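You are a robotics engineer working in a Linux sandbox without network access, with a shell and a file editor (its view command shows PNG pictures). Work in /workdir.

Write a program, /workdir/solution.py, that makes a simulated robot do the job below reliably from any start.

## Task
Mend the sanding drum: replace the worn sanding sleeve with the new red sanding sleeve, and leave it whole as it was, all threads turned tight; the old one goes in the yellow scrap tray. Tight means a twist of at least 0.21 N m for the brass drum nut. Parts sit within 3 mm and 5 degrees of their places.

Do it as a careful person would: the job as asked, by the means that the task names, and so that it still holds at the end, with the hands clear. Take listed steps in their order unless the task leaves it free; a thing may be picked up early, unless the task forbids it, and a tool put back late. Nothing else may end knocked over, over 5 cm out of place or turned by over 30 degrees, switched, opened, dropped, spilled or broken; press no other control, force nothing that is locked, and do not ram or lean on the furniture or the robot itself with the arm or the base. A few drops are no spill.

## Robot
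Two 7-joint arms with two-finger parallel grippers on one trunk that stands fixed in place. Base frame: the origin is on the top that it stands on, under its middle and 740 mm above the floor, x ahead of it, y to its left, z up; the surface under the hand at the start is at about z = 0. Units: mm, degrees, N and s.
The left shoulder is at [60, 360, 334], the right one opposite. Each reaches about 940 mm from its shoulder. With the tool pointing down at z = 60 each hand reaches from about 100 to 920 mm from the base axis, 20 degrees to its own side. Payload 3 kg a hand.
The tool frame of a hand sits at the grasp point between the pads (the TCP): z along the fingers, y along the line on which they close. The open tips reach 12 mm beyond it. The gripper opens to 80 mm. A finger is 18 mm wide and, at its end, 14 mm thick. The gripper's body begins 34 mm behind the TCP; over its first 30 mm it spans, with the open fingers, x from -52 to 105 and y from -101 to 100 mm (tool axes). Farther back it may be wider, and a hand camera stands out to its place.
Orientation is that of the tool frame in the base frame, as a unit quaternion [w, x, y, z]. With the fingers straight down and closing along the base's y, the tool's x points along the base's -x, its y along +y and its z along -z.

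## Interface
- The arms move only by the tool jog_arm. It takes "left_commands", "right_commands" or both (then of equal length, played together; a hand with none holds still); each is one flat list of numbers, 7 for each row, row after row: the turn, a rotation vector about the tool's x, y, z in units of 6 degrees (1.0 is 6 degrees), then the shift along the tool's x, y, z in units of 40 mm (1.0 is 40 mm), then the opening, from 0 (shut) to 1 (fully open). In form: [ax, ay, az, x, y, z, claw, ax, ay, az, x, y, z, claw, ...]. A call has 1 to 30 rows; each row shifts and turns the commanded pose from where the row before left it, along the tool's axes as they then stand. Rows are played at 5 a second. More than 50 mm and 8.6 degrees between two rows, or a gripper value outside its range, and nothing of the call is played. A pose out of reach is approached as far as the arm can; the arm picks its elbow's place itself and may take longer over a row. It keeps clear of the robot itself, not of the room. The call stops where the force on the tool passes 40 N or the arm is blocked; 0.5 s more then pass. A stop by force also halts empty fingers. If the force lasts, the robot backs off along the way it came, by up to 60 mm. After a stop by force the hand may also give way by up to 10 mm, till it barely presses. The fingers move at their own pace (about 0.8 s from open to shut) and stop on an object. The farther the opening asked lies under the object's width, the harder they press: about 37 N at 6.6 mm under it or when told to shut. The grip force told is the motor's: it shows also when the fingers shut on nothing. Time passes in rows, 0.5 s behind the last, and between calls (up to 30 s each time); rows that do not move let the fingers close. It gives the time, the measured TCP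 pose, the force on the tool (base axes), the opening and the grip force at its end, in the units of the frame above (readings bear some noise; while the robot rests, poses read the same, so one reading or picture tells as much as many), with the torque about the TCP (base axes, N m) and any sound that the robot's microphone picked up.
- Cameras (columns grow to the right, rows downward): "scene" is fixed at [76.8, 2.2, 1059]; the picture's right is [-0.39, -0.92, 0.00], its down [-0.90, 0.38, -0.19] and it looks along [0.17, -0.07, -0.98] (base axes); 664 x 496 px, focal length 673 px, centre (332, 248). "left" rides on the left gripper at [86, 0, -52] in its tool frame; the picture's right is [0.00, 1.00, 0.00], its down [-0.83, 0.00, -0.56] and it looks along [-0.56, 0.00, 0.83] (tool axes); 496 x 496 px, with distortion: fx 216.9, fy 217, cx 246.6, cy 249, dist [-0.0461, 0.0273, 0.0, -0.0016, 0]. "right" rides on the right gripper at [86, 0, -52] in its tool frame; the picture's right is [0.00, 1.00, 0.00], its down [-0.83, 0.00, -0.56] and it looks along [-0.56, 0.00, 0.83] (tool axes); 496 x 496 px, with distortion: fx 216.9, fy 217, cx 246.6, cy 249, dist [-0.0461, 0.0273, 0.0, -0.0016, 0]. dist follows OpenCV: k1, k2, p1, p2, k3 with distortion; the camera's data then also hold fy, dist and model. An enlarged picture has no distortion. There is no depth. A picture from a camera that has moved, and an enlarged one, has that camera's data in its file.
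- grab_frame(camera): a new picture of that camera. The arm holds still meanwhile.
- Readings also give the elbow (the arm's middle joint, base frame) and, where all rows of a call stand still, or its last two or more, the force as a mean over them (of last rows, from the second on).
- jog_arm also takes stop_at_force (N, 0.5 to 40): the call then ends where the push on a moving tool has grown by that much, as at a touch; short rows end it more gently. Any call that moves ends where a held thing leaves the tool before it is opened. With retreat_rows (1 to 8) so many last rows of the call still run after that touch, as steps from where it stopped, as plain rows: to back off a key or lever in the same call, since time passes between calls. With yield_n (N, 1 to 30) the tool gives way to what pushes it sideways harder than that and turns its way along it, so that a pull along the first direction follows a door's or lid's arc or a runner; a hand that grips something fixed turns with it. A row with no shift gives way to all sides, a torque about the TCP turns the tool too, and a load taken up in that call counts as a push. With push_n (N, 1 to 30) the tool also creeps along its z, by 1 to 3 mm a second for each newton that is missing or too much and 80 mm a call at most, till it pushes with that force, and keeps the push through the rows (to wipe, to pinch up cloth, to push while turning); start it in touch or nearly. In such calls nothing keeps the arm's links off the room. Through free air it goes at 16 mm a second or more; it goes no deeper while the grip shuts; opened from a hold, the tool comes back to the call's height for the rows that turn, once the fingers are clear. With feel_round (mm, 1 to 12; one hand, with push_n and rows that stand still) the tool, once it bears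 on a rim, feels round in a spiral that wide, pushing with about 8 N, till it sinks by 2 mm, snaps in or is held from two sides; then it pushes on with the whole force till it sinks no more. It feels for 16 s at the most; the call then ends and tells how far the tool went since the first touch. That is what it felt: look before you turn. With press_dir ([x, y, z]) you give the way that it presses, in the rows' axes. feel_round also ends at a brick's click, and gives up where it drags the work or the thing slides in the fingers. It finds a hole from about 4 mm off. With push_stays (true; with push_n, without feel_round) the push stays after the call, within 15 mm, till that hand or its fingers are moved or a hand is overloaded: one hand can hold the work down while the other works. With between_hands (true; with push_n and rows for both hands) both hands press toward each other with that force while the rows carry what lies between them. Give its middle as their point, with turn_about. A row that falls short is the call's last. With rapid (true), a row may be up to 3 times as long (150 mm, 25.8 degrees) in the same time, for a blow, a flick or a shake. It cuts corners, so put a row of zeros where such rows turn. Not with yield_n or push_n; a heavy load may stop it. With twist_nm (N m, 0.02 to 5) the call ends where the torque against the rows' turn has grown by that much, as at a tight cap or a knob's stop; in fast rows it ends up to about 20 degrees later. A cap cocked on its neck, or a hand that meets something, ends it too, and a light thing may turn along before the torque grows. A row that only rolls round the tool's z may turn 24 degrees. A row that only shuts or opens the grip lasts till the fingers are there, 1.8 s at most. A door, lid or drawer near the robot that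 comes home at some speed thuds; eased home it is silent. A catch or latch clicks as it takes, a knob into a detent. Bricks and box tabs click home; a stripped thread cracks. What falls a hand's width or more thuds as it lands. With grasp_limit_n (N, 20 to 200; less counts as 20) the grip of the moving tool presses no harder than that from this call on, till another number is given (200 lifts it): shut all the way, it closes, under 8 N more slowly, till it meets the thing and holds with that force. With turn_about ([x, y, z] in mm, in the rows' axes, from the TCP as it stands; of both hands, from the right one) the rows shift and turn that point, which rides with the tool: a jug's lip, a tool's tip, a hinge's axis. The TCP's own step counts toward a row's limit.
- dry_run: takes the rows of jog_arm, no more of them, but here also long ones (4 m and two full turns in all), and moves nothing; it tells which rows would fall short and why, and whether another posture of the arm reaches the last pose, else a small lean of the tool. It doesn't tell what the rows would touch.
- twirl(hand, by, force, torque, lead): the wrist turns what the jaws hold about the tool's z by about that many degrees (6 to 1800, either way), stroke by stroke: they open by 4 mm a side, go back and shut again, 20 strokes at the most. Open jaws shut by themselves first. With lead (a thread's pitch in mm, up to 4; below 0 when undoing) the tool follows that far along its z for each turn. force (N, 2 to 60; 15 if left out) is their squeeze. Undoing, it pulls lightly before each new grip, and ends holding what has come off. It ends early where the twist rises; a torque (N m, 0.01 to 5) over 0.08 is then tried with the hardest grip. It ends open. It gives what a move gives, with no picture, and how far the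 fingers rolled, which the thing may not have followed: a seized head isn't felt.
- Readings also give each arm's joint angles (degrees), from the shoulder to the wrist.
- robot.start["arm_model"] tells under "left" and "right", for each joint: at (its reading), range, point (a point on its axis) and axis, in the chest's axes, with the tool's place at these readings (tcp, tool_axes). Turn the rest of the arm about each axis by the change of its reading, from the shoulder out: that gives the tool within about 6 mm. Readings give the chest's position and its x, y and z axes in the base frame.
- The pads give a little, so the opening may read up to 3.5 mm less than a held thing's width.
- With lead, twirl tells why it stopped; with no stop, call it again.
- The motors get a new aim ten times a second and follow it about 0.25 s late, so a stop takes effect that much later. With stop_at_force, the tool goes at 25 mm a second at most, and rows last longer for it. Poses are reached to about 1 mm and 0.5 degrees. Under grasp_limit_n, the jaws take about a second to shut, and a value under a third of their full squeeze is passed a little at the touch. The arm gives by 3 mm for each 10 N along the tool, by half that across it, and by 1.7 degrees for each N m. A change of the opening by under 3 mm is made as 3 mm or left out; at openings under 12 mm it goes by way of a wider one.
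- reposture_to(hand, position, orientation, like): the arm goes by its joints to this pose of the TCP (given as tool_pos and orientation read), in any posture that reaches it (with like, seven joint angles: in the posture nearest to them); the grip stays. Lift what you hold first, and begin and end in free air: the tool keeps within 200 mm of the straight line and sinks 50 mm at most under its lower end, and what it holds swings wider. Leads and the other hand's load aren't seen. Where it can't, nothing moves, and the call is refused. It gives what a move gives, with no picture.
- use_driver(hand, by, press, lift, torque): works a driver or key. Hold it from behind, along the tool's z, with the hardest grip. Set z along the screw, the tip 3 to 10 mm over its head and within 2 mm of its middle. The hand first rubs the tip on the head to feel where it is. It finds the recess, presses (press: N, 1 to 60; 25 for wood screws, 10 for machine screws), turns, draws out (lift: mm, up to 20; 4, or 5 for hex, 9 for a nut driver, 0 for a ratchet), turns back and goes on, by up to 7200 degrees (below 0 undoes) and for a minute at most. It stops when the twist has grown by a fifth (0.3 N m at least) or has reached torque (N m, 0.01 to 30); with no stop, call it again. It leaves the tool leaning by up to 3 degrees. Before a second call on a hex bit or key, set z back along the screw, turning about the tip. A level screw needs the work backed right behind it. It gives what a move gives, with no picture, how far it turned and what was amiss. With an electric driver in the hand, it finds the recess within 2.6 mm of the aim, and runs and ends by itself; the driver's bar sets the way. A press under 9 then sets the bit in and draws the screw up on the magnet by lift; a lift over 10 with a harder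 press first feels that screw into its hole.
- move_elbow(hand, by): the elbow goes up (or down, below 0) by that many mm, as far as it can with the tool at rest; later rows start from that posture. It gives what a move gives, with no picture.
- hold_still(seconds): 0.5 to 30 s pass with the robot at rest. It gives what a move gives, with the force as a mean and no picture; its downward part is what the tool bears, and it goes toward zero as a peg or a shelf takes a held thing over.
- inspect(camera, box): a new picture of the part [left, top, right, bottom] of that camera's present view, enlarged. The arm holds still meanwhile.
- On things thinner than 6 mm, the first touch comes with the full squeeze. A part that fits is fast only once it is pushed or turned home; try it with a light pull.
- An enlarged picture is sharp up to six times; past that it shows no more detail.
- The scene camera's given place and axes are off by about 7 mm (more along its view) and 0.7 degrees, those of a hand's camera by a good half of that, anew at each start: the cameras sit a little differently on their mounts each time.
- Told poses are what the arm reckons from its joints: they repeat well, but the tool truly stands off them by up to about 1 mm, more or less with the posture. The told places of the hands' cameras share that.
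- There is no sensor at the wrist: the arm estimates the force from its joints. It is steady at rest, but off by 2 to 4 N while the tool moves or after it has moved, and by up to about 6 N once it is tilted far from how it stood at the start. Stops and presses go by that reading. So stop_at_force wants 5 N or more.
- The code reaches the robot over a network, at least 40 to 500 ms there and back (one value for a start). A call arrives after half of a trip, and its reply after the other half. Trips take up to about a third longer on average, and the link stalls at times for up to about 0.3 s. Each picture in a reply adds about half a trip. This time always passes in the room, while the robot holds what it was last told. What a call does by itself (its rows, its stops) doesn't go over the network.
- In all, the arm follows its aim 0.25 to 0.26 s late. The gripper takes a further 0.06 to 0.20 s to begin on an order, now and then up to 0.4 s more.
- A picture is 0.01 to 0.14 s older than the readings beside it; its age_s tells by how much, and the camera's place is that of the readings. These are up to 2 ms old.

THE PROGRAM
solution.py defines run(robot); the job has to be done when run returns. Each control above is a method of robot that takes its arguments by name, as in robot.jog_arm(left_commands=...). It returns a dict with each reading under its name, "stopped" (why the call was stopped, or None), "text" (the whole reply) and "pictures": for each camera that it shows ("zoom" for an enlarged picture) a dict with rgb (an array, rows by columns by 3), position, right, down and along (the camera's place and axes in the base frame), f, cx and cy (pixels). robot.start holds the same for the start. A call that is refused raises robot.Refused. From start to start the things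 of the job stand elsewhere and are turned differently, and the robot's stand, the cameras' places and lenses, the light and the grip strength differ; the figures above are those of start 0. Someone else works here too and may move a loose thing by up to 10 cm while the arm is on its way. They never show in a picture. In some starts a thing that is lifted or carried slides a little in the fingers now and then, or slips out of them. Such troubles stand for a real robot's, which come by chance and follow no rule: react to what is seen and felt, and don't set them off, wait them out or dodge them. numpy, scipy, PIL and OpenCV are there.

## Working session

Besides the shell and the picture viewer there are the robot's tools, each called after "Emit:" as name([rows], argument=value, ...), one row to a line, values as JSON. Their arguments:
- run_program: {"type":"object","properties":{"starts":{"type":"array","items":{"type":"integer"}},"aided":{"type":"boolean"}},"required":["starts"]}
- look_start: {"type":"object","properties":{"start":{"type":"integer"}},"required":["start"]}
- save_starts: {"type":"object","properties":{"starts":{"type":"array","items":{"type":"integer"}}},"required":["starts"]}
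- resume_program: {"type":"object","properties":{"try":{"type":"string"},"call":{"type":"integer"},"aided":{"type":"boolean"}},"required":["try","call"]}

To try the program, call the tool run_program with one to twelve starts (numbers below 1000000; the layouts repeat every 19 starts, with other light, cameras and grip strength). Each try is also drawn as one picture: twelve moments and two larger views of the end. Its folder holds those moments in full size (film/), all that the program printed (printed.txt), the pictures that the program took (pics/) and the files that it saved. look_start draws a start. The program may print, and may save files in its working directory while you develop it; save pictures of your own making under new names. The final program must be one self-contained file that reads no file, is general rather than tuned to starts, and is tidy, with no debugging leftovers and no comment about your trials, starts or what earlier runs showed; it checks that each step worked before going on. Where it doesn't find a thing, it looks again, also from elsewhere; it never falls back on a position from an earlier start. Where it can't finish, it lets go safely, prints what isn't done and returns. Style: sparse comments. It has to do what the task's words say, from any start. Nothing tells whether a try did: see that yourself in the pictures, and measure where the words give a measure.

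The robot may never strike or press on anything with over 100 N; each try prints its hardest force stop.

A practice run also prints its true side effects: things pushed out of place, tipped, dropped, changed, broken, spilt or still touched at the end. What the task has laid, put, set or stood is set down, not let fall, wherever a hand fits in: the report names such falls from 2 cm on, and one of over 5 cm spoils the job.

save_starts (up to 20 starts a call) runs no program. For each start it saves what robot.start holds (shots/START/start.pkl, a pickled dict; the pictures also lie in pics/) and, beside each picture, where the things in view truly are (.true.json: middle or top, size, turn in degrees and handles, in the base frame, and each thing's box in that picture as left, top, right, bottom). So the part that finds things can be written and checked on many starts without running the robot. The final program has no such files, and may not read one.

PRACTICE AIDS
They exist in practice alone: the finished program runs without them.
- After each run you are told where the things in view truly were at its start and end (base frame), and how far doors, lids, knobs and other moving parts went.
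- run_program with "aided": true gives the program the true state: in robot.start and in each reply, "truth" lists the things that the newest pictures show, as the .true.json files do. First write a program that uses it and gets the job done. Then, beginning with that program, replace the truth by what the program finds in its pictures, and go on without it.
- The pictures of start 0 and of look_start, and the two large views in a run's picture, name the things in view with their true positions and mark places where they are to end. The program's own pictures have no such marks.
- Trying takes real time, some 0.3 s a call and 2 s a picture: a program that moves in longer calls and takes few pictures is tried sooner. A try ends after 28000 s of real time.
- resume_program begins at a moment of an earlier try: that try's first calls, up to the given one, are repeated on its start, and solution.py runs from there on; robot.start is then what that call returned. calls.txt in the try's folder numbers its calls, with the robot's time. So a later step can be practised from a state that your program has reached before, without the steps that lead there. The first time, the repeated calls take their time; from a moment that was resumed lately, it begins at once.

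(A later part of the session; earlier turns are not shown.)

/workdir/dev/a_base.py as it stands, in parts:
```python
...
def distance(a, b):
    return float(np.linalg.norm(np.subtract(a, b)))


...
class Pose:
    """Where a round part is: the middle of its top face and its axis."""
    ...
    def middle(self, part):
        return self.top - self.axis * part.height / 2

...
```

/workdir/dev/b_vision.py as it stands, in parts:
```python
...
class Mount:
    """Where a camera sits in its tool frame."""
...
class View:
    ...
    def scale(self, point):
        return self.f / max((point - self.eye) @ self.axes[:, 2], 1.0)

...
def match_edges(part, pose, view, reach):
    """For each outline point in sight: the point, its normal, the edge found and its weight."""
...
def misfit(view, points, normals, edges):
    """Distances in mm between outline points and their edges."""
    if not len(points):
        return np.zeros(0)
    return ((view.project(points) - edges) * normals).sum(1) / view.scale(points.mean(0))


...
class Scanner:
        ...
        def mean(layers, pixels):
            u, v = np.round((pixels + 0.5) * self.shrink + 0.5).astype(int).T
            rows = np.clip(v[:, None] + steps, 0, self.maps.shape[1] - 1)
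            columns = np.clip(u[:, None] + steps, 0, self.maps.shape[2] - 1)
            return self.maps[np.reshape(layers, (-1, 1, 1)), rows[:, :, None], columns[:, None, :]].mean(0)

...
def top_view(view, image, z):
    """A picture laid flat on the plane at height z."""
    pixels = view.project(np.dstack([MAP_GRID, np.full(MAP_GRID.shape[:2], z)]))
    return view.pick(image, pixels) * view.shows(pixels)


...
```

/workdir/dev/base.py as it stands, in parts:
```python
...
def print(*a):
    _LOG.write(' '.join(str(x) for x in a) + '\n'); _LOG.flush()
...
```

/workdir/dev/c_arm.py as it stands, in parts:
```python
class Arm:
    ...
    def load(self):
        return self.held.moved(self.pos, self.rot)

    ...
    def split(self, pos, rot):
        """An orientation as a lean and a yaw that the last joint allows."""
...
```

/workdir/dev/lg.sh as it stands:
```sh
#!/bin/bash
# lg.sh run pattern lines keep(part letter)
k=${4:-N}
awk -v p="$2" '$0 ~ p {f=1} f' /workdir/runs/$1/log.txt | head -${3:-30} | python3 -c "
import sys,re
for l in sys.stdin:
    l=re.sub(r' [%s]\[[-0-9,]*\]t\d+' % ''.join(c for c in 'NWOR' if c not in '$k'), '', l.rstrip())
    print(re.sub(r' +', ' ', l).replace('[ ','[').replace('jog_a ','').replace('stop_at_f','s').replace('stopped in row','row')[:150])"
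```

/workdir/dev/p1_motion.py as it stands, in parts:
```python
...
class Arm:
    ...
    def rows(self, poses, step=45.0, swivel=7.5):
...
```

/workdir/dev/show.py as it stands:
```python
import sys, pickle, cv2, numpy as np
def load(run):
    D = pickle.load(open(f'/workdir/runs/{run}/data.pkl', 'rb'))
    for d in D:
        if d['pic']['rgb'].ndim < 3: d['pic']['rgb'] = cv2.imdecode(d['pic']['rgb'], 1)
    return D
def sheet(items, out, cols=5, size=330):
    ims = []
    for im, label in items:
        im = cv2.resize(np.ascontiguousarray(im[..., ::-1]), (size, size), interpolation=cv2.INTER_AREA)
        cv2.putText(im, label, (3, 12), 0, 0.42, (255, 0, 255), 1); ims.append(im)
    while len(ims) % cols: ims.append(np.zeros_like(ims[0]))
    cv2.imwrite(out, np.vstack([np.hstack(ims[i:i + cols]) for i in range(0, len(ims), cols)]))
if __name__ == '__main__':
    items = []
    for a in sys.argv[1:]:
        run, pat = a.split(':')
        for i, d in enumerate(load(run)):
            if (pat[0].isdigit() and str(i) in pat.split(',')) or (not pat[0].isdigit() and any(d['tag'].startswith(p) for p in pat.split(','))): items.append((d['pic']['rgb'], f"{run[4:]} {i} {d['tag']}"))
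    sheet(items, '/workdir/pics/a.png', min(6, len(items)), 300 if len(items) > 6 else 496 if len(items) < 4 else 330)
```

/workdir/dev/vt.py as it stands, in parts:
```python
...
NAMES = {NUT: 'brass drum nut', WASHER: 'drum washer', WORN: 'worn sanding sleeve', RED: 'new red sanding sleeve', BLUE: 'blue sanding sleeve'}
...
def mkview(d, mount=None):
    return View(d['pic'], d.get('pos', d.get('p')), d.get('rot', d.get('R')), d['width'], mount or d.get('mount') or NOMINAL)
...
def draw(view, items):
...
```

```bash
cd /workdir; dev/lg.sh 023_start24 "DROP red" 48 R; echo; dev/lg.sh 023_start4 "lift Slipped" 30 N; grep -B14 "lift Slipped" runs/023_start4/log.txt | sed -e 's/ [WOR]\[[-0-9,]*\]t[0-9]*//g' -e 's/  */ /g' | cut -c1-150
```

```text
 DROP red sleeve at [272. -47. 152.]
 @454 l p [271.3 -15.6 204.1] F [1. 0.1 2.4] w 64.80 ff 0.20 R[276,-97,39]t90
 @456 l p [271.5 -15.8 203.9] F [0.9 0.2 2.5] w 48.90 ff 0.10 R[276,-97,39]t90
! line_up Slipped the red sleeve slipped out of the fingers
> after_slip n 97 dry 26
 @458 l p [271.5 -15.8 203.8] F [0.9 0.2 2.5] w 79.90 ff 0.10 R[276,-97,39]t90
 @461 l hold_ seconds=2 p [271.5 -15.8 203.8] F [0.8 0.1 2.5] w 79.90 ff 0.00 R[276,-97,39]t90
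> find red sleeve n 99 dry 26
 @464 l p [271.9 -16.4 299.9] F [2.7 -0.4 -0.1] w 79.90 ff 0.20 R[276,-97,39]t90
 S 32 examine red sleeve share 0.81 top [273.5 -73. 38.1] tilt 90.30 err [0.1 -0.9 -0.8] truetilt 90
> plan_grasp red sleeve n 102 dry 27
 PLAN left lean/yaw [44.4 4.6 0. ] -84.15 axis [-0.7 0. -0.7] depth 6.50 open 76.00 route 7
 @471 l p [280.5 -148. 69.8] F [-1.8 0.2 0.9] w 75.90 ff 0.10 R[276,-97,39]t90
 S 33 look red sleeve share 0.92 top [278.5 -122.6 38.1] tilt 91.10 err [0. -0.7 -0.4] truetilt 90
 @473 l p [280.7 -141.8 63.4] F [-0.3 -0.3 1. ] w 75.90 ff 0.00 R[276,-97,39]t90
 @476 l s=8 p [277.7 -116. 38. ] F [-0.2 -0.1 1. ] w 75.90 ff 0.10 R[276,-97,39]t90
 @479 l grasp_lim=22 p [278.1 -115.7 38.4] F [-0.6 -1.1 1.3] w 50.80 ff 11.30 R[276,-97,38]t90
> lift left n 107 dry 28
 @481 l s=20 p [278. -115.4 63. ] F [1.1 0. 0.4] w 50.80 ff 11.00 R[276,-96,63]t90
> install left n 108 dry 28
 S 34 check_grip red sleeve share 1.00 top [278.6 -121.3 62.9] tilt 90.00 err [0.2 0.6 -0.1] truetilt 90
> line_up left n 109 dry 28
! line_up Trouble the red sleeve cannot be brought over the drum
> set_down left n 109 dry 28
 S 35 check_grip red sleeve share 1.00 top [278.6 -121.3 62.9] tilt 90.00 err [0.2 0.6 -0.1] truetilt 90
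 @521 l p [203.2 -130.5 94.8] F [0.9 1.4 2.9] w 50.80 ff 11.10 R[222,-128,95]t90
 S 36 check_grip red sleeve share 1.00 top [197.3 -130.9 94.4] tilt 90.10 err [0.2 -0.5 -0.6] truetilt 90
 @525 l s=6 p [202.7 -130. 44.3] F [1.4 1.7 2.7] w 50.80 ff 11.20 R[222,-128,44]t90
 @528 l s=6 p [202.8 -129.8 38.6] F [1.2 2. 6.4] w 50.80 ff 11.30 R[222,-128,38]t90
 S 37 check_grip red sleeve share 1.00 top [196.9 -130.2 38.3] tilt 90.20 err [-0.3 0.2 0.3] truetilt 90
 @530 l p [202.7 -129.9 37.2] F [1.4 1. 2.9] w 66.70 ff 0.10 R[222,-128,38]t90
 @532 l p [170.7 -133.8 69.1] F [3.2 1.7 1.7] w 66.70 ff 0.00 R[222,-128,38]t90
 S 38 look red sleeve share 0.94 top [196.2 -130.3 38.1] tilt 90.00 err [-0.9 0.1 0.1] truetilt 90
> plan_grasp red sleeve n 118 dry 78
 @542 l p [441.5 310. 367.9] F [0.5 0. 2.3] w 66.70 ff 0.10 R[222,-128,38]t90
 @544 l p [472. 359.2 400.3] F [0.8 -0.8 0.9] w 66.70 ff 0.10 R[222,-128,38]t90
 PLAN left lean/yaw [4.3 -44.8 0. ] -174.48 axis [-0.7 0. -0.7] depth 6.50 open 76.00 route 17
 @554 l p [178.9 -116.1 181.6] F [3.2 3.1 3. ] w 75.60 ff 0.00 R[222,-128,38]t90
 @556 l p [168.9 -132.1 69.2] F [1.4 2. 4.1] w 75.60 ff 0.10 R[222,-128,38]t90
 S 39 look red sleeve share 0.94 top [196.6 -130.4 37.5] tilt 90.20 err [-0.5 0. -0.4] truetilt 90
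 @558 l p [176.7 -131.4 63.1] F [1.1 1. 1.9] w 75.60 ff 0.20 R[222,-128,38]t90
 @561 l s=8 p [201.8 -129.1 38. ] F [1.5 1.5 3.5] w 75.60 ff 0.00 R[222,-128,38]t90
 @564 l grasp_lim=22 p [202.1 -128.8 37.7] F [1.9 1.4 3.5] w 50.80 ff 11.80 R[222,-127,38]t90
> lift left n 126 dry 86
 @566 l s=20 p [201.9 -129. 62.1] F [1.4 2.1 3.3] w 50.80 ff 12.20 R[222,-127,63]t90
> install left n 127 dry 86
 S 40 check_grip red sleeve share 1.00 top [197. -129.2 62.6] tilt 89.90 err [0. -0.4 -0.5] truetilt 90
> line_up left n 128 dry 86

! lift Slipped the nut slipped out of the fingers
> after_slip n 197 dry 43
 @582 r p [239.5 68.6 50.1] F [-0.1 1.4 -1.4] w 60.10 ff 0.10 N[239,68,21]t0
 @584 r hold_ seconds=2 p [239.6 68.6 50.1] F [-0.1 1.4 -1.3] w 60.10 ff 0.00 N[239,68,21]t0
> find nut n 199 dry 43
 @590 r p [239.7 68.5 300.3] F [0. 1.5 -1. ] w 60.10 ff 0.10 N[239,68,21]t0
 S 67 examine nut share 0.93 top [239.5 67.5 31.2] tilt 0.50 err [0.5 -0.4 1.7] truetilt 0
> plan_grasp nut n 202 dry 44
 PLAN right lean/yaw [0. 0. 0.] -30.00 axis [0. 0. -1.] depth 3.50 open 51.20 route 12
 @598 r p [239.7 68.4 70.4] F [0.3 1.1 0. ] w 51.10 ff 0.00 N[239,68,21]t0
 S 68 look nut share 0.97 top [239.4 68.1 29. ] tilt 0.60 err [0.4 0.1 -0.5] truetilt 0
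 @599 r p [238.4 68.4 60.8] F [0.5 0.6 -0.2] w 51.10 ff 0.20 N[239,68,21]t0
 @601 r s=8 p [239.5 68.6 25. ] F [1.4 1.7 -0.1] w 51.10 ff 0.10 N[239,68,21]t0
 @603 r grasp_lim=200 p [239.3 68.8 25.3] F [1.2 1.5 0. ] w 28.70 ff 35.70 N[239,69,21]t0
> lift right n 207 dry 45
 @604 r s=20 p [239.2 68.6 50.2] F [0.8 1.9 -1.4] w 28.70 ff 35.80 N[239,69,45]t0
> install right n 208 dry 45
 S 69 check_grip nut share 0.98 top [239.5 68.6 53.8] tilt 0.60 err [0.5 -0.4 -0.7] truetilt 0
> line_up right n 209 dry 45
 @608 r p [343.5 11.2 176.5] F [-0.3 0.7 -1.2] w 28.70 ff 35.60 N[343,11,170]t1
 S 70 check_grip nut share 0.97 top [343.8 11.5 178.4] tilt 0.10 err [0.8 0.5 -0.1] truetilt 1
 S 71 look_at_drum drum share 0.74 top [342.8 11.3 141. ] tilt 0.00
 @610 r p [342.5 10.8 173.5] F [0.9 1. -0.4] w 28.70 ff 35.90 N[342,11,167]t1
 @613 r s=7 p [342.4 11.5 148.6] F [0.8 1.4 -0.1] w 28.70 ff 35.80 N[342,12,142]t1
 S 72 check_grip nut share 0.97 top [342.5 11.7 150.7] tilt 0.20 err [0.5 -0.3 0.2] truetilt 1
 @615 r s=8 p [342.1 11.9 145.5] F [0.3 0.8 0.7] w 28.70 ff 35.90 N[342,12,139]t0 row 2 (right hand): the force on the tool changed by as much as was 
 @616 r p [342.7 10.8 145.5] F [0.5 1.2 0. ] w 50.70 ff 0.00 N[342,12,139]t0
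 @618 r p [342.3 10.9 190.8] F [0.2 0.7 -1. ] w 50.70 ff 0.10 N[342,12,139]t0
 @621 r p [342.5 10.7 184.7] F [1.3 2.1 -0.2] w 50.70 ff 0.00 N[342,12,139]t0
 S 73 look nut share 0.93 top [341.7 11.6 147.8] tilt 0.50 err [-0.2 -0.4 0.3] truetilt 0
 @562 l jog_a p [343.8 11. 184.8] F [ 0.9 -2.2 -0.3] w 43.00 ff 0.10 N[240,69,21]t0 
 S 64 look washer share 0.89 top [343.3 11.2 122.6] tilt 0.00 err [ 0.3 0.2 -0.4] truetilt 0
> transfer nut n 189 dry 41
> plan_grasp nut n 189 dry 41
 @566 l jog_a p [470.2 360. 399.8] F [ 1.5 -2.5 -2. ] w 43.00 ff 0.00 N[240,69,21]t0 
 PLAN right lean/yaw [0. 0. 0.] -30.00 axis [ 0. 0. -1.] depth 3.50 open 51.20 route 9
 @572 r jog_a p [239.7 68.5 69.4] F [1.1 0.9 0.1] w 51.40 ff 0.00 N[240,69,21]t0 
 S 65 look nut share 0.97 top [239.8 69.7 29.5] tilt 0.30 err [-0.2 0.6 0. ] truetilt 0
 @573 r jog_a p [240.3 68.5 61.2] F [1.3 0.3 0.3] w 51.40 ff 0.00 N[240,69,21]t0 
 @575 r jog_a stop_at_f=8 p [239.4 68.8 25.3] F [-0.4 2.1 -0.1] w 51.40 ff 0.00 N[240,69,21]t0 
 @577 r jog_a grasp_lim=200 p [239.4 68.8 25.4] F [-0.5 2. -0.1] w 29.00 ff 35.80 N[240,69,21]t0 
> lift right n 195 dry 43
 @579 r jog_a stop_at_f=20 p [239.5 68.6 50.1] F [-0.1 1.3 -1.4] w 3.60 ff 0.10 N[239,68,21]t0 stopped in row 5 (right hand): the held thing left the 
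 @580 r jog_a p [239.5 68.6 50.2] F [-0.1 1.4 -1.5] w 0.00 ff 27.80 N[239,68,21]t0 
! lift Slipped the nut slipped out of the fingers
```

```bash
cd /workdir; grep -B7 -A5 "HARD" runs/023_start4/log.txt | sed -e 's/ [WOR]\[[-0-9,]*\]t[0-9]*//g' -e 's/  */ /g' | cut -c1-260; echo; dev/lg.sh 023_start9 "DROP worn" 50 O | grep -v "examine.*share 0.[0-5]" | head -30;  echo; dev/lg.sh 023_start18 "DROP nut" 70 N | grep -v "examine.*share 0.[0-5]" | head -36
```

```text
 @621 r jog_a p [342.5 10.7 184.7] F [ 1.3 2.1 -0.2] w 50.70 ff 0.00 N[342,12,139]t0 
 S 73 look nut share 0.93 top [341.7 11.6 147.8] tilt 0.50 err [-0.2 -0.4 0.3] truetilt 0
> tighten right n 220 dry 47
 @623 r jog_a p [342.2 11.8 180.8] F [1.4 1.9 0.2] w 50.70 ff 0.00 N[342,12,139]t0 
 @625 r jog_a stop_at_f=8 p [342. 11.9 144.2] F [1. 2.2 0.5] w 50.70 ff 0.00 N[342,12,139]t0 
 @678 r twirl by=720 force=20 torque=0.15 lead=1.25 p [342.2 11.1 140.2] F [ 0.6 1.1 -0.5] w 44.90 ff 0.00 N[342,12,136]t0 fingers rolled: 720.0
 @729 r twirl by=720 force=20 torque=0.15 lead=1.25 p [342. 11.7 137.3] F [0.7 2.1 0.1] w 44.90 ff 0.00 N[342,12,134]t0 fingers rolled: 720.0
 HARD stops so far: 1, the hardest at 40 N
 @784 r twirl by=720 force=20 torque=0.15 lead=1.25 p [341.9 11.1 134.8] F [ 1.2 1.4 -0.7] w 39.00 ff 0.10 N[342,12,131]t0 stopped: the force on the tool passed its limit at 40 N (the readings are from after the stop); the commanded pose is now the measured on
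 @796 r twirl by=720 force=20 torque=0.15 lead=1.25 p [341.9 11.6 134.7] F [0.9 1.5 0. ] w 44.90 ff 0.10 N[342,12,131]t0 fingers rolled: 2.0|stopped: the twist at the wrist rose to the torque asked for
 S 74 look nut share 0.92 top [341.9 11.1 140.1] tilt 0.30 err [-0.1 -0.9 0.6] truetilt 0
 @797 r jog_a p [341.9 11.6 134.7] F [0.9 1.5 0. ] w 44.90 ff 0.00 N[342,12,131]t0 
 @799 r jog_a p [341.8 11.9 137. ] F [ 0.4 2. -0.7] w 44.90 ff 0.00 N[342,12,131]t0 

 DROP worn sleeve at [252. 178. 127.]
 @364 r p [257.5 250.6 126.8] F [-0.7 -0.6 0.1] w 66.60 ff 0.10 O[315,152,44]t75
 @368 r p [258. 250.2 126.9] F [-0.2 0.1 -0.2] w 0.00 ff 0.00 O[402,164,29]t84
! look_at_tray Slipped the worn sleeve slipped out of the fingers
> after_slip n 78 dry 21
 @369 r p [258. 250.2 126.8] F [-0.2 0.1 -0.3] w 80.00 ff 0.00 O[402,164,29]t84
 @372 r hold_ seconds=2 p [258. 250.3 126.8] F [-0.2 0.1 -0.2] w 80.00 ff 0.10 O[402,164,29]t84
> find worn sleeve n 80 dry 21
 @375 r p [258.1 249.5 300.8] F [0.9 -0.4 -1.1] w 80.00 ff 0.00 O[402,164,29]t84
 S 24 examine worn sleeve share 0.69 top [432.6 154.5 23.9] tilt 68.00 err [7.6 -6.7 -14.4] truetilt 84
 S 25 examine worn sleeve share 0.72 top [130.5 64.5 109.1] tilt 65.30 err [-248.8 -99.3 69.7] truetilt 84
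> plan_grasp worn sleeve n 88 dry 22
 @410 r p [470.6 -360.5 399.8] F [0. 1.5 -2. ] w 80.00 ff 0.00 O[402,164,29]t84
 PLAN left lean/yaw [-15.1 -56.6 0. ] -127.69 axis [-0.3 0. -1. ] depth 0.47 open 76.00 route 23
 @419 l p [310.1 0.6 229.7] F [-1.9 0.5 -0.6] w 76.20 ff 0.10 O[402,164,29]t84
 @423 l p [94.7 74.9 132.7] F [1. 1.6 0.3] w 76.20 ff 0.00 O[402,164,29]t84
 S 30 look worn sleeve share 0.10 top [141.4 80. 124.3] tilt 74.10 err [-236.5 -83.6 88.5] truetilt 84
> find worn sleeve n 92 dry 71
 @432 l p [309.9 0. 229.4] F [-0.8 -0.3 1. ] w 76.20 ff 0.00 O[402,164,29]t84
 @436 l p [471. 359.6 400.2] F [-1.1 -0.9 0.9] w 76.20 ff 0.10 O[402,164,29]t84
 @441 r p [240.6 64.4 301.1] F [-0.1 -0.8 -1.4] w 80.00 ff 0.10 O[402,164,29]t84
 @459 r p [240.4 64.3 301.5] F [-0.6 -0.2 0.1] w 80.00 ff 0.00 O[402,164,29]t84
 S 40 examine worn sleeve share 0.78 top [229.7 319. 130.4] tilt 57.30 err [-172.5 133.9 87.9] truetilt 84
 S 43 examine worn sleeve share 0.84 top [238.7 361.9 63.5] tilt 57.10 err [-163.1 176.9 20.9] truetilt 84
> plan_grasp worn sleeve n 109 dry 76
 PLAN right lean/yaw [14.1 29.3 0. ] 103.00 axis [-1. 0. -0.3] depth 6.53 open 76.00 route 12
 @545 r p [260.4 347.1 99.8] F [-0.8 -0.1 -1. ] w 76.00 ff 0.10 O[402,164,29]t84
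 S 44 look worn sleeve share 0.71 top [247.4 353.3 77. ] tilt 51.30 err [-154.4 169.8 32.3] truetilt 84
> plan_grasp worn sleeve n 111 dry 242
 PLAN right lean/yaw [19.4 29.7 0. ] 104.59 axis [-1. 0. -0.3] depth 6.53 open 76.00 route 3

 DROP nut at [282. 34. 177.]
 @275 l p [319.9 47.4 157.4] F [-0.6 0.5 -0.1] w 43.20 ff 0.00 N[443,-100,15]t90 head pan, tilt: [-2.6, 65.6]|heard: thud
 @276 l p [320. 47.5 157.2] F [-0.1 0.2 -0.6] w 0.00 ff 25.50 N[439,-140,15]t90 head pan, tilt: [-2.6, 65.6]
! set_down Slipped the nut slipped out of the fingers
> after_slip n 46 dry 15
 @278 l p [320.1 47.5 157.5] F [0.6 -0.3 -1.3] w 60.50 ff 0.10 N[439,-140,15]t90 head pan, tilt: [-2.6, 65.6]
 @280 l hold_ seconds=2 p [320.1 47.5 157.5] F [0.7 -0.3 -1.3] w 60.50 ff 0.20 N[439,-140,15]t90 head pan, tilt: [-2.6, 65.6]
> find nut n 48 dry 15
 @284 l p [470. 360.5 400.8] F [1.7 -0.7 0.2] w 60.50 ff 0.00 N[439,-140,15]t90 head pan, tilt: [-2.6, 65.6]
 @288 r p [318.3 47.6 300.5] F [-3.1 -0.1 1.2] w 80.00 ff 0.10 N[439,-140,15]t90 head pan, tilt: [-2.6, 65.6]
 S 16 examine nut share 0.86 top [231.9 191.7 -5.5] tilt 75.40 err [-198.9 331.7 -22.6] truetilt 90
 S 17 examine nut share 0.76 top [348.2 134.1 25.7] tilt 119.70 err [-90.8 281.5 14.9] truetilt 90
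 S 18 examine nut share 0.83 top [231.4 263.9 -7.7] tilt 75.10 err [-199.4 403.8 -24.9] truetilt 90
> plan_grasp nut n 55 dry 17
 PLAN right lean/yaw [-45.3 0.1 0. ] 89.87 axis [-0.3 0. -1. ] depth 1.50 open 51.20 route 6
 @305 r p [347.2 179.9 66.4] F [-1.3 1.3 1.7] w 50.90 ff 0.00 N[439,-140,15]t90 head pan, tilt: [-2.6, 65.6]
 S 20 look nut share 0.33 top [364.7 136.1 14.4] tilt 121.20 err [-75. 283.4 3.8] truetilt 90
> find nut n 57 dry 18
 @309 r p [347.3 134.1 301.1] F [0.1 -0.6 -0.1] w 50.90 ff 0.00 N[439,-140,15]t90 head pan, tilt: [-2.6, 65.6]
 S 22 examine nut share 0.75 top [245.9 162.8 40.9] tilt 70.50 err [-185.1 302.7 23.1] truetilt 90
 S 23 examine nut share 0.65 top [357.2 240.9 55.9] tilt 124.70 err [-81.9 387.9 45.8] truetilt 90
 S 24 examine nut share 0.60 top [357.7 131.1 109.6] tilt 90.70 err [-72.8 271.1 94.7] truetilt 90
 S 26 examine nut share 0.64 top [357.7 140. 115. ] tilt 90.60 err [-72.8 279.9 100.1] truetilt 90
 S 27 examine nut share 0.76 top [246.4 177.1 42.4] tilt 70.40 err [-184.6 317. 24.6] truetilt 90
> plan_grasp nut n 65 dry 19
 @328 r p [468.6 -360.3 399.4] F [-1.9 0.1 1.5] w 50.90 ff 0.10 N[439,-140,15]t90 head pan, tilt: [-2.6, 65.6]
 PLAN right lean/yaw [7.7 -41. 0. ] 169.22 axis [-0.5 0. -0.9] depth 3.50 open 51.20 route 17
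 @338 r p [228.3 154.1 196.2] F [-2.2 2.9 0.7] w 50.90 ff 0.00 N[439,-140,15]t90 head pan, tilt: [-2.6, 65.6]
 @340 r p [219.1 172.7 74.2] F [-2.3 2.3 1.6] w 50.90 ff 0.10 N[439,-140,15]t90 head pan, tilt: [-2.6, 65.6]
 S 28 look nut share 0.52 top [248.1 159.5 76.6] tilt 79.80 err [-182.6 299.3 60.1] truetilt 90
> find nut n 69 dry 36
 @345 r p [246.2 177. 300. ] F [-3.8 0.8 -0.2] w 50.90 ff 0.00 N[439,-140,15]t90 head pan, tilt: [-2.6, 65.6]
 S 31 examine nut share 0.67 top [275.7 232.4 81.4] tilt 118.70 err [-163.3 379.9 70.4] truetilt 90
 S 34 examine nut share 0.79 top [338. 237.7 65.7] tilt 118.20 err [-101. 385.2 54.8] truetilt 90
 @364 r p [245.7 177. 299.7] F [-1.3 0. -0.8] w 50.90 ff 0.10 N[439,-140,15]t90 head pan, tilt: [-2.6, 65.6]
 S 37 examine nut share 0.87 top [448. -140.5 16.9] tilt 89.60 err [0.5 0.3 1.8] truetilt 90
```

View /workdir/runs/023_start9/film.png

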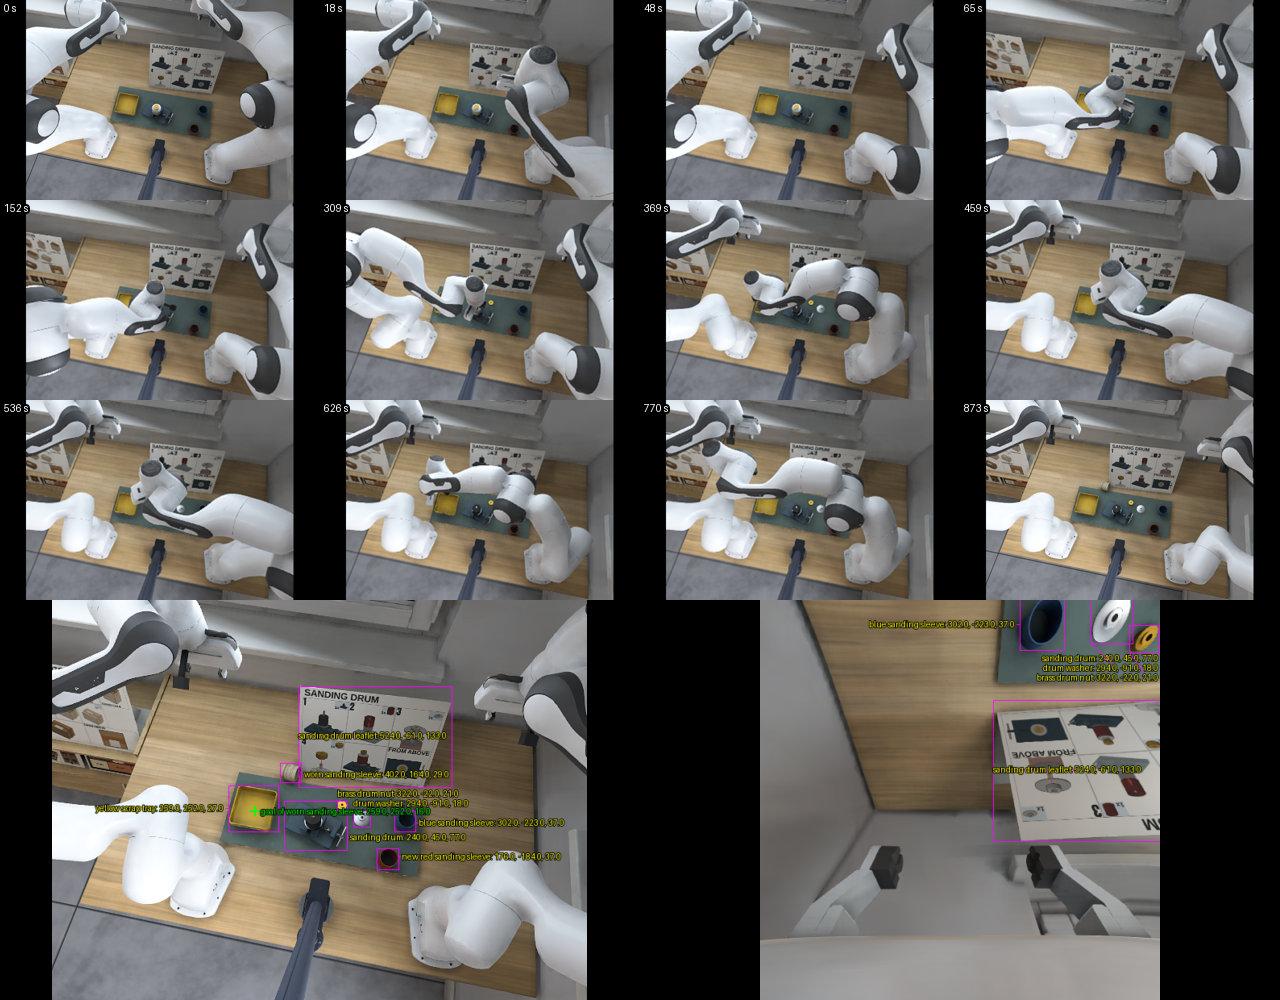

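```bash
cd /workdir; cat > /tmp/fp.py <<'E'
exec(open('/workdir/dev/vt.py').read())
import glob
PARTS = {p.name: p for p in NAMES}
items = []; rows = []
for r in sorted(glob.glob('/workdir/runs/02[13]_*') + glob.glob('/workdir/runs/016_*')):
    run = r.split('/')[-1]
    for i, d in enumerate(load(run)):
        for f in d.get('fits', []):
            if f[0] in PARTS and d['tag'].split('<')[1] in ('examine', 'look') and f[5] > 0.55 and NAMES[PARTS[f[0]]] in d['truth']:
                part = PARTS[f[0]]; pose = Pose(f[3], f[4])
                err = distance(pose.middle(part), d['truth'][NAMES[part]]['centre'])
                rows.append((run, i, part.name, d, pose, f[5], err))
pickle.dump([(a, b, c, d, p.top, p.axis, s, e) for a, b, c, d, p, s, e in rows], open('/tmp/fits.pkl', 'wb'))
bad = [x for x in rows if x[6] > 25 and x[5] > 0.62]
print(len(rows), len(bad), 'true shares', np.percentile([x[5] for x in rows if x[6] < 25], [0, 1, 3, 10, 50]))
for run, i, name, d, pose, s, e in sorted(bad, key=lambda x: -x[5])[:18]:
    v = mkview(d, Mount(*d['eye']))
    items.append((draw(v, [(PARTS[name], pose)]), f'{run[1:3]}_{run[9:]} {i} {name} {s:.2f}'))
sheet(items, '/workdir/pics/a.png', 6, 300)
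E
python3 /tmp/fp.py
```

```text
528 31 true shares [0.61 0.78 0.83 0.87 0.95]
```

View /workdir/pics/a.png

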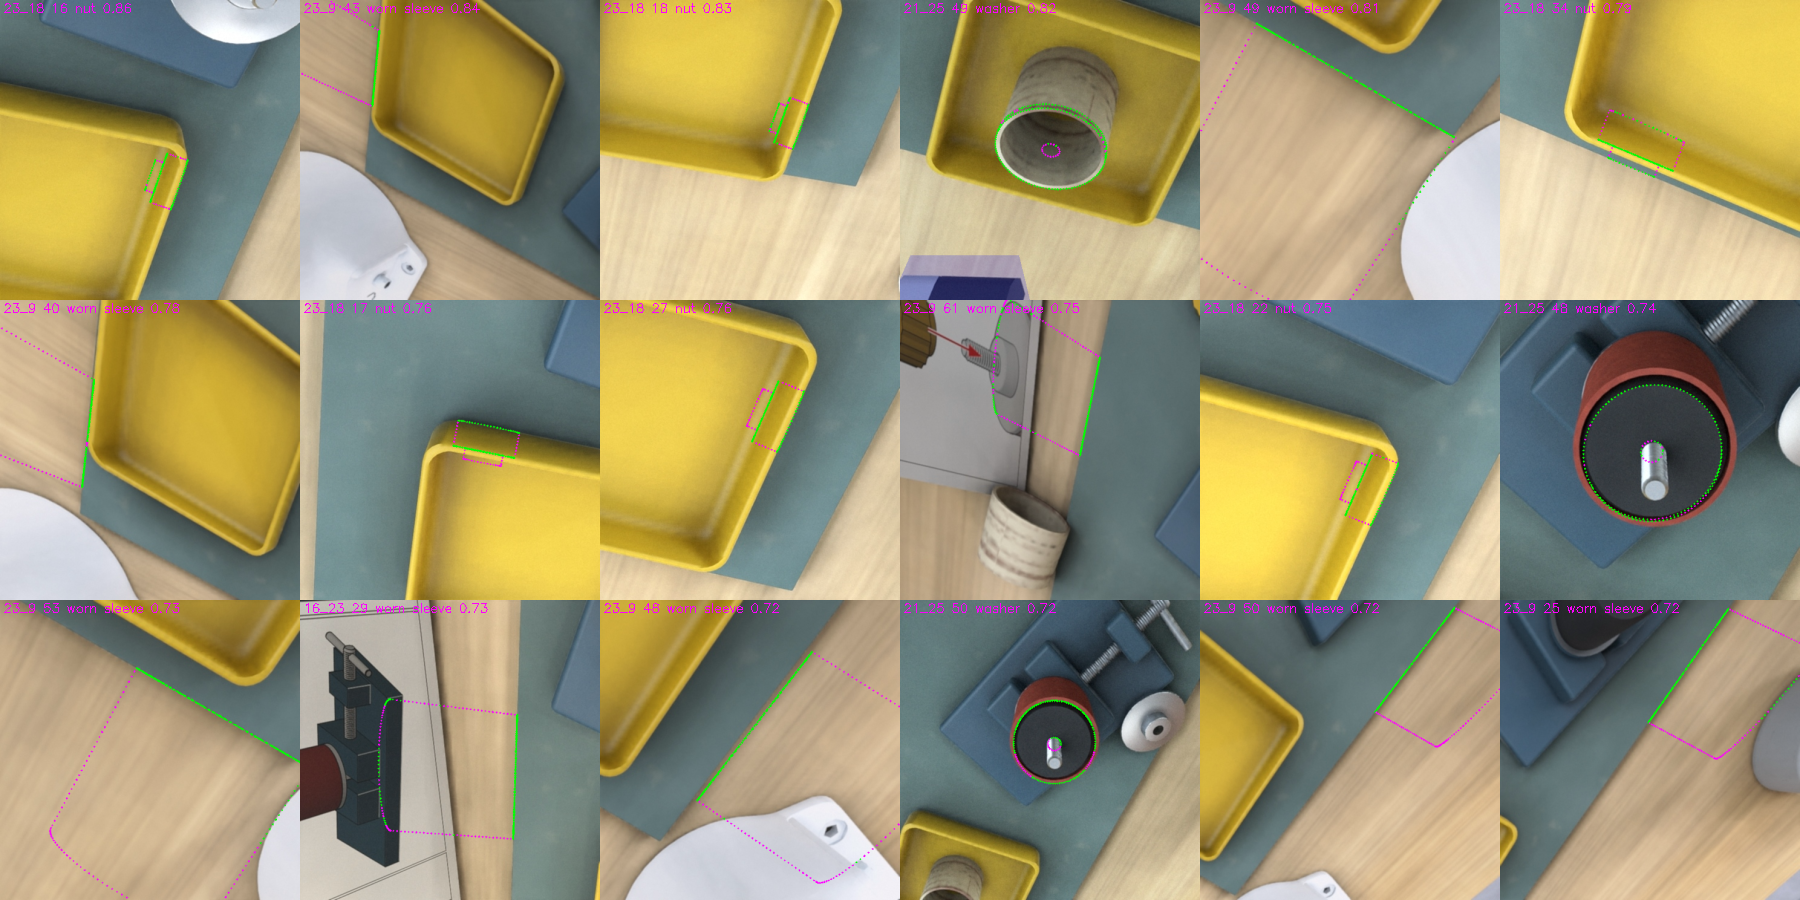

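```bash
cd /workdir; cat > /tmp/fp2.py <<'E'
exec(open('/workdir/dev/vt.py').read())
PARTS = {p.name: p for p in NAMES}
rows = pickle.load(open('/tmp/fits.pkl', 'rb'))
def weakest(part, pose, view):
    points, normals, edges, weight = match_edges(part, pose, view, 0.6)
    limit = max(0.5, 1.0 / view.scale(pose.top))
    found = weight / (1 + (misfit(view, points, normals, edges) / limit) ** 4)
    t = np.arange(8) * math.pi / 8
    facing = (normals @ [np.cos(t), np.sin(t)]) ** 4
    return (found @ facing / (facing.sum(0) + 1e-9)).min(), found.mean()
out = []
for run, i, name, d, top, axis, s, e in rows:
    v = mkview(d, Mount(*d['eye']) if d['eye'] else None)
    w, m = weakest(PARTS[name], Pose(top, axis), v)
    out.append((run, i, name, s, w, e, d['tag'].split('<')[1]))
good = [o for o in out if o[5] < 15]; bad = [o for o in out if o[5] > 25]
print('true weakest', np.percentile([o[4] for o in good], [0, 1, 3, 10, 50]))
for o in sorted(good, key=lambda o: o[4])[:8]: print('  ', o[:3], np.round(o[3:6], 2), o[6])
print('false')
for o in sorted(bad, key=lambda o: -o[4])[:14]: print('  ', o[:3], np.round(o[3:6], 2), o[6])
E
python3 /tmp/fp2.py
```

```text
true weakest [0.56 0.64 0.77 0.82 0.92]
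   ('023_start11', 39, 'red sleeve') [0.79 0.56 3.25] examine
   ('023_start15', 24, 'worn sleeve') [ 0.78  0.56 13.66] examine
   ('023_start11', 55, 'red sleeve') [0.85 0.58 2.57] look
   ('021_start2', 46, 'worn sleeve') [ 0.82  0.58 10.91] look
   ('021_start25', 47, 'washer') [0.76 0.62 0.64] examine
   ('023_start11', 54, 'red sleeve') [0.9  0.65 2.03] look
   ('021_start16', 35, 'red sleeve') [0.77 0.65 3.36] examine
   ('016_start23', 25, 'worn sleeve') [0.76 0.67 5.48] examine
false
   ('021_start25', 49, 'washer') [  0.82   0.8  242.49] examine
   ('021_start9', 28, 'washer') [  0.64   0.78 288.7 ] examine
   ('021_start9', 29, 'washer') [  0.61   0.75 326.02] examine
   ('016_start7', 41, 'washer') [  0.62   0.74 111.12] examine
   ('021_start25', 50, 'washer') [ 0.72  0.73 98.21] examine
   ('021_start25', 48, 'washer') [ 0.74  0.71 87.57] examine
   ('023_start8', 52, 'nut') [  0.69   0.59 235.59] examine
   ('021_start8', 16, 'nut') [  0.68   0.58 444.8 ] examine
   ('021_start9', 16, 'nut') [  0.68   0.58 188.82] examine
   ('023_start9', 33, 'worn sleeve') [ 0.56  0.37 58.  ] examine
   ('021_start9', 18, 'nut') [  0.65   0.33 166.12] examine
   ('023_start9', 42, 'worn sleeve') [  0.56   0.31 236.74] examine
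   ('023_start8', 53, 'nut') [  0.71   0.27 244.93] examine
   ('023_start9', 49, 'worn sleeve') [  0.81   0.25 273.48] examine
```

```bash
cd /workdir; cat > /tmp/lf.py <<'E'
exec(open('/workdir/dev/vt.py').read())
import glob
items = []
for r in sorted(glob.glob('/workdir/runs/023_*')):
    run = r.split('/')[-1]; D = load(run)
    w = [d for d in D if d['tag'].startswith('wide<tour<survey') or d['tag'].startswith('wide<tour')][:2]
    ims = []
    for d in w:
        v = mkview(d, Mount(*d['eye']) if d['eye'] else None)
        ims.append(np.dstack([top_view(v, v.rgb[..., c], 0) for c in range(3)]).astype(np.uint8))
    im = np.vstack([i[::-1, ::-1] for i in ims])
    items.append((im, run))
sheet(items, '/workdir/pics/a.png', 4, 420)
E
python3 /tmp/lf.py
```

```text
(no output)
```

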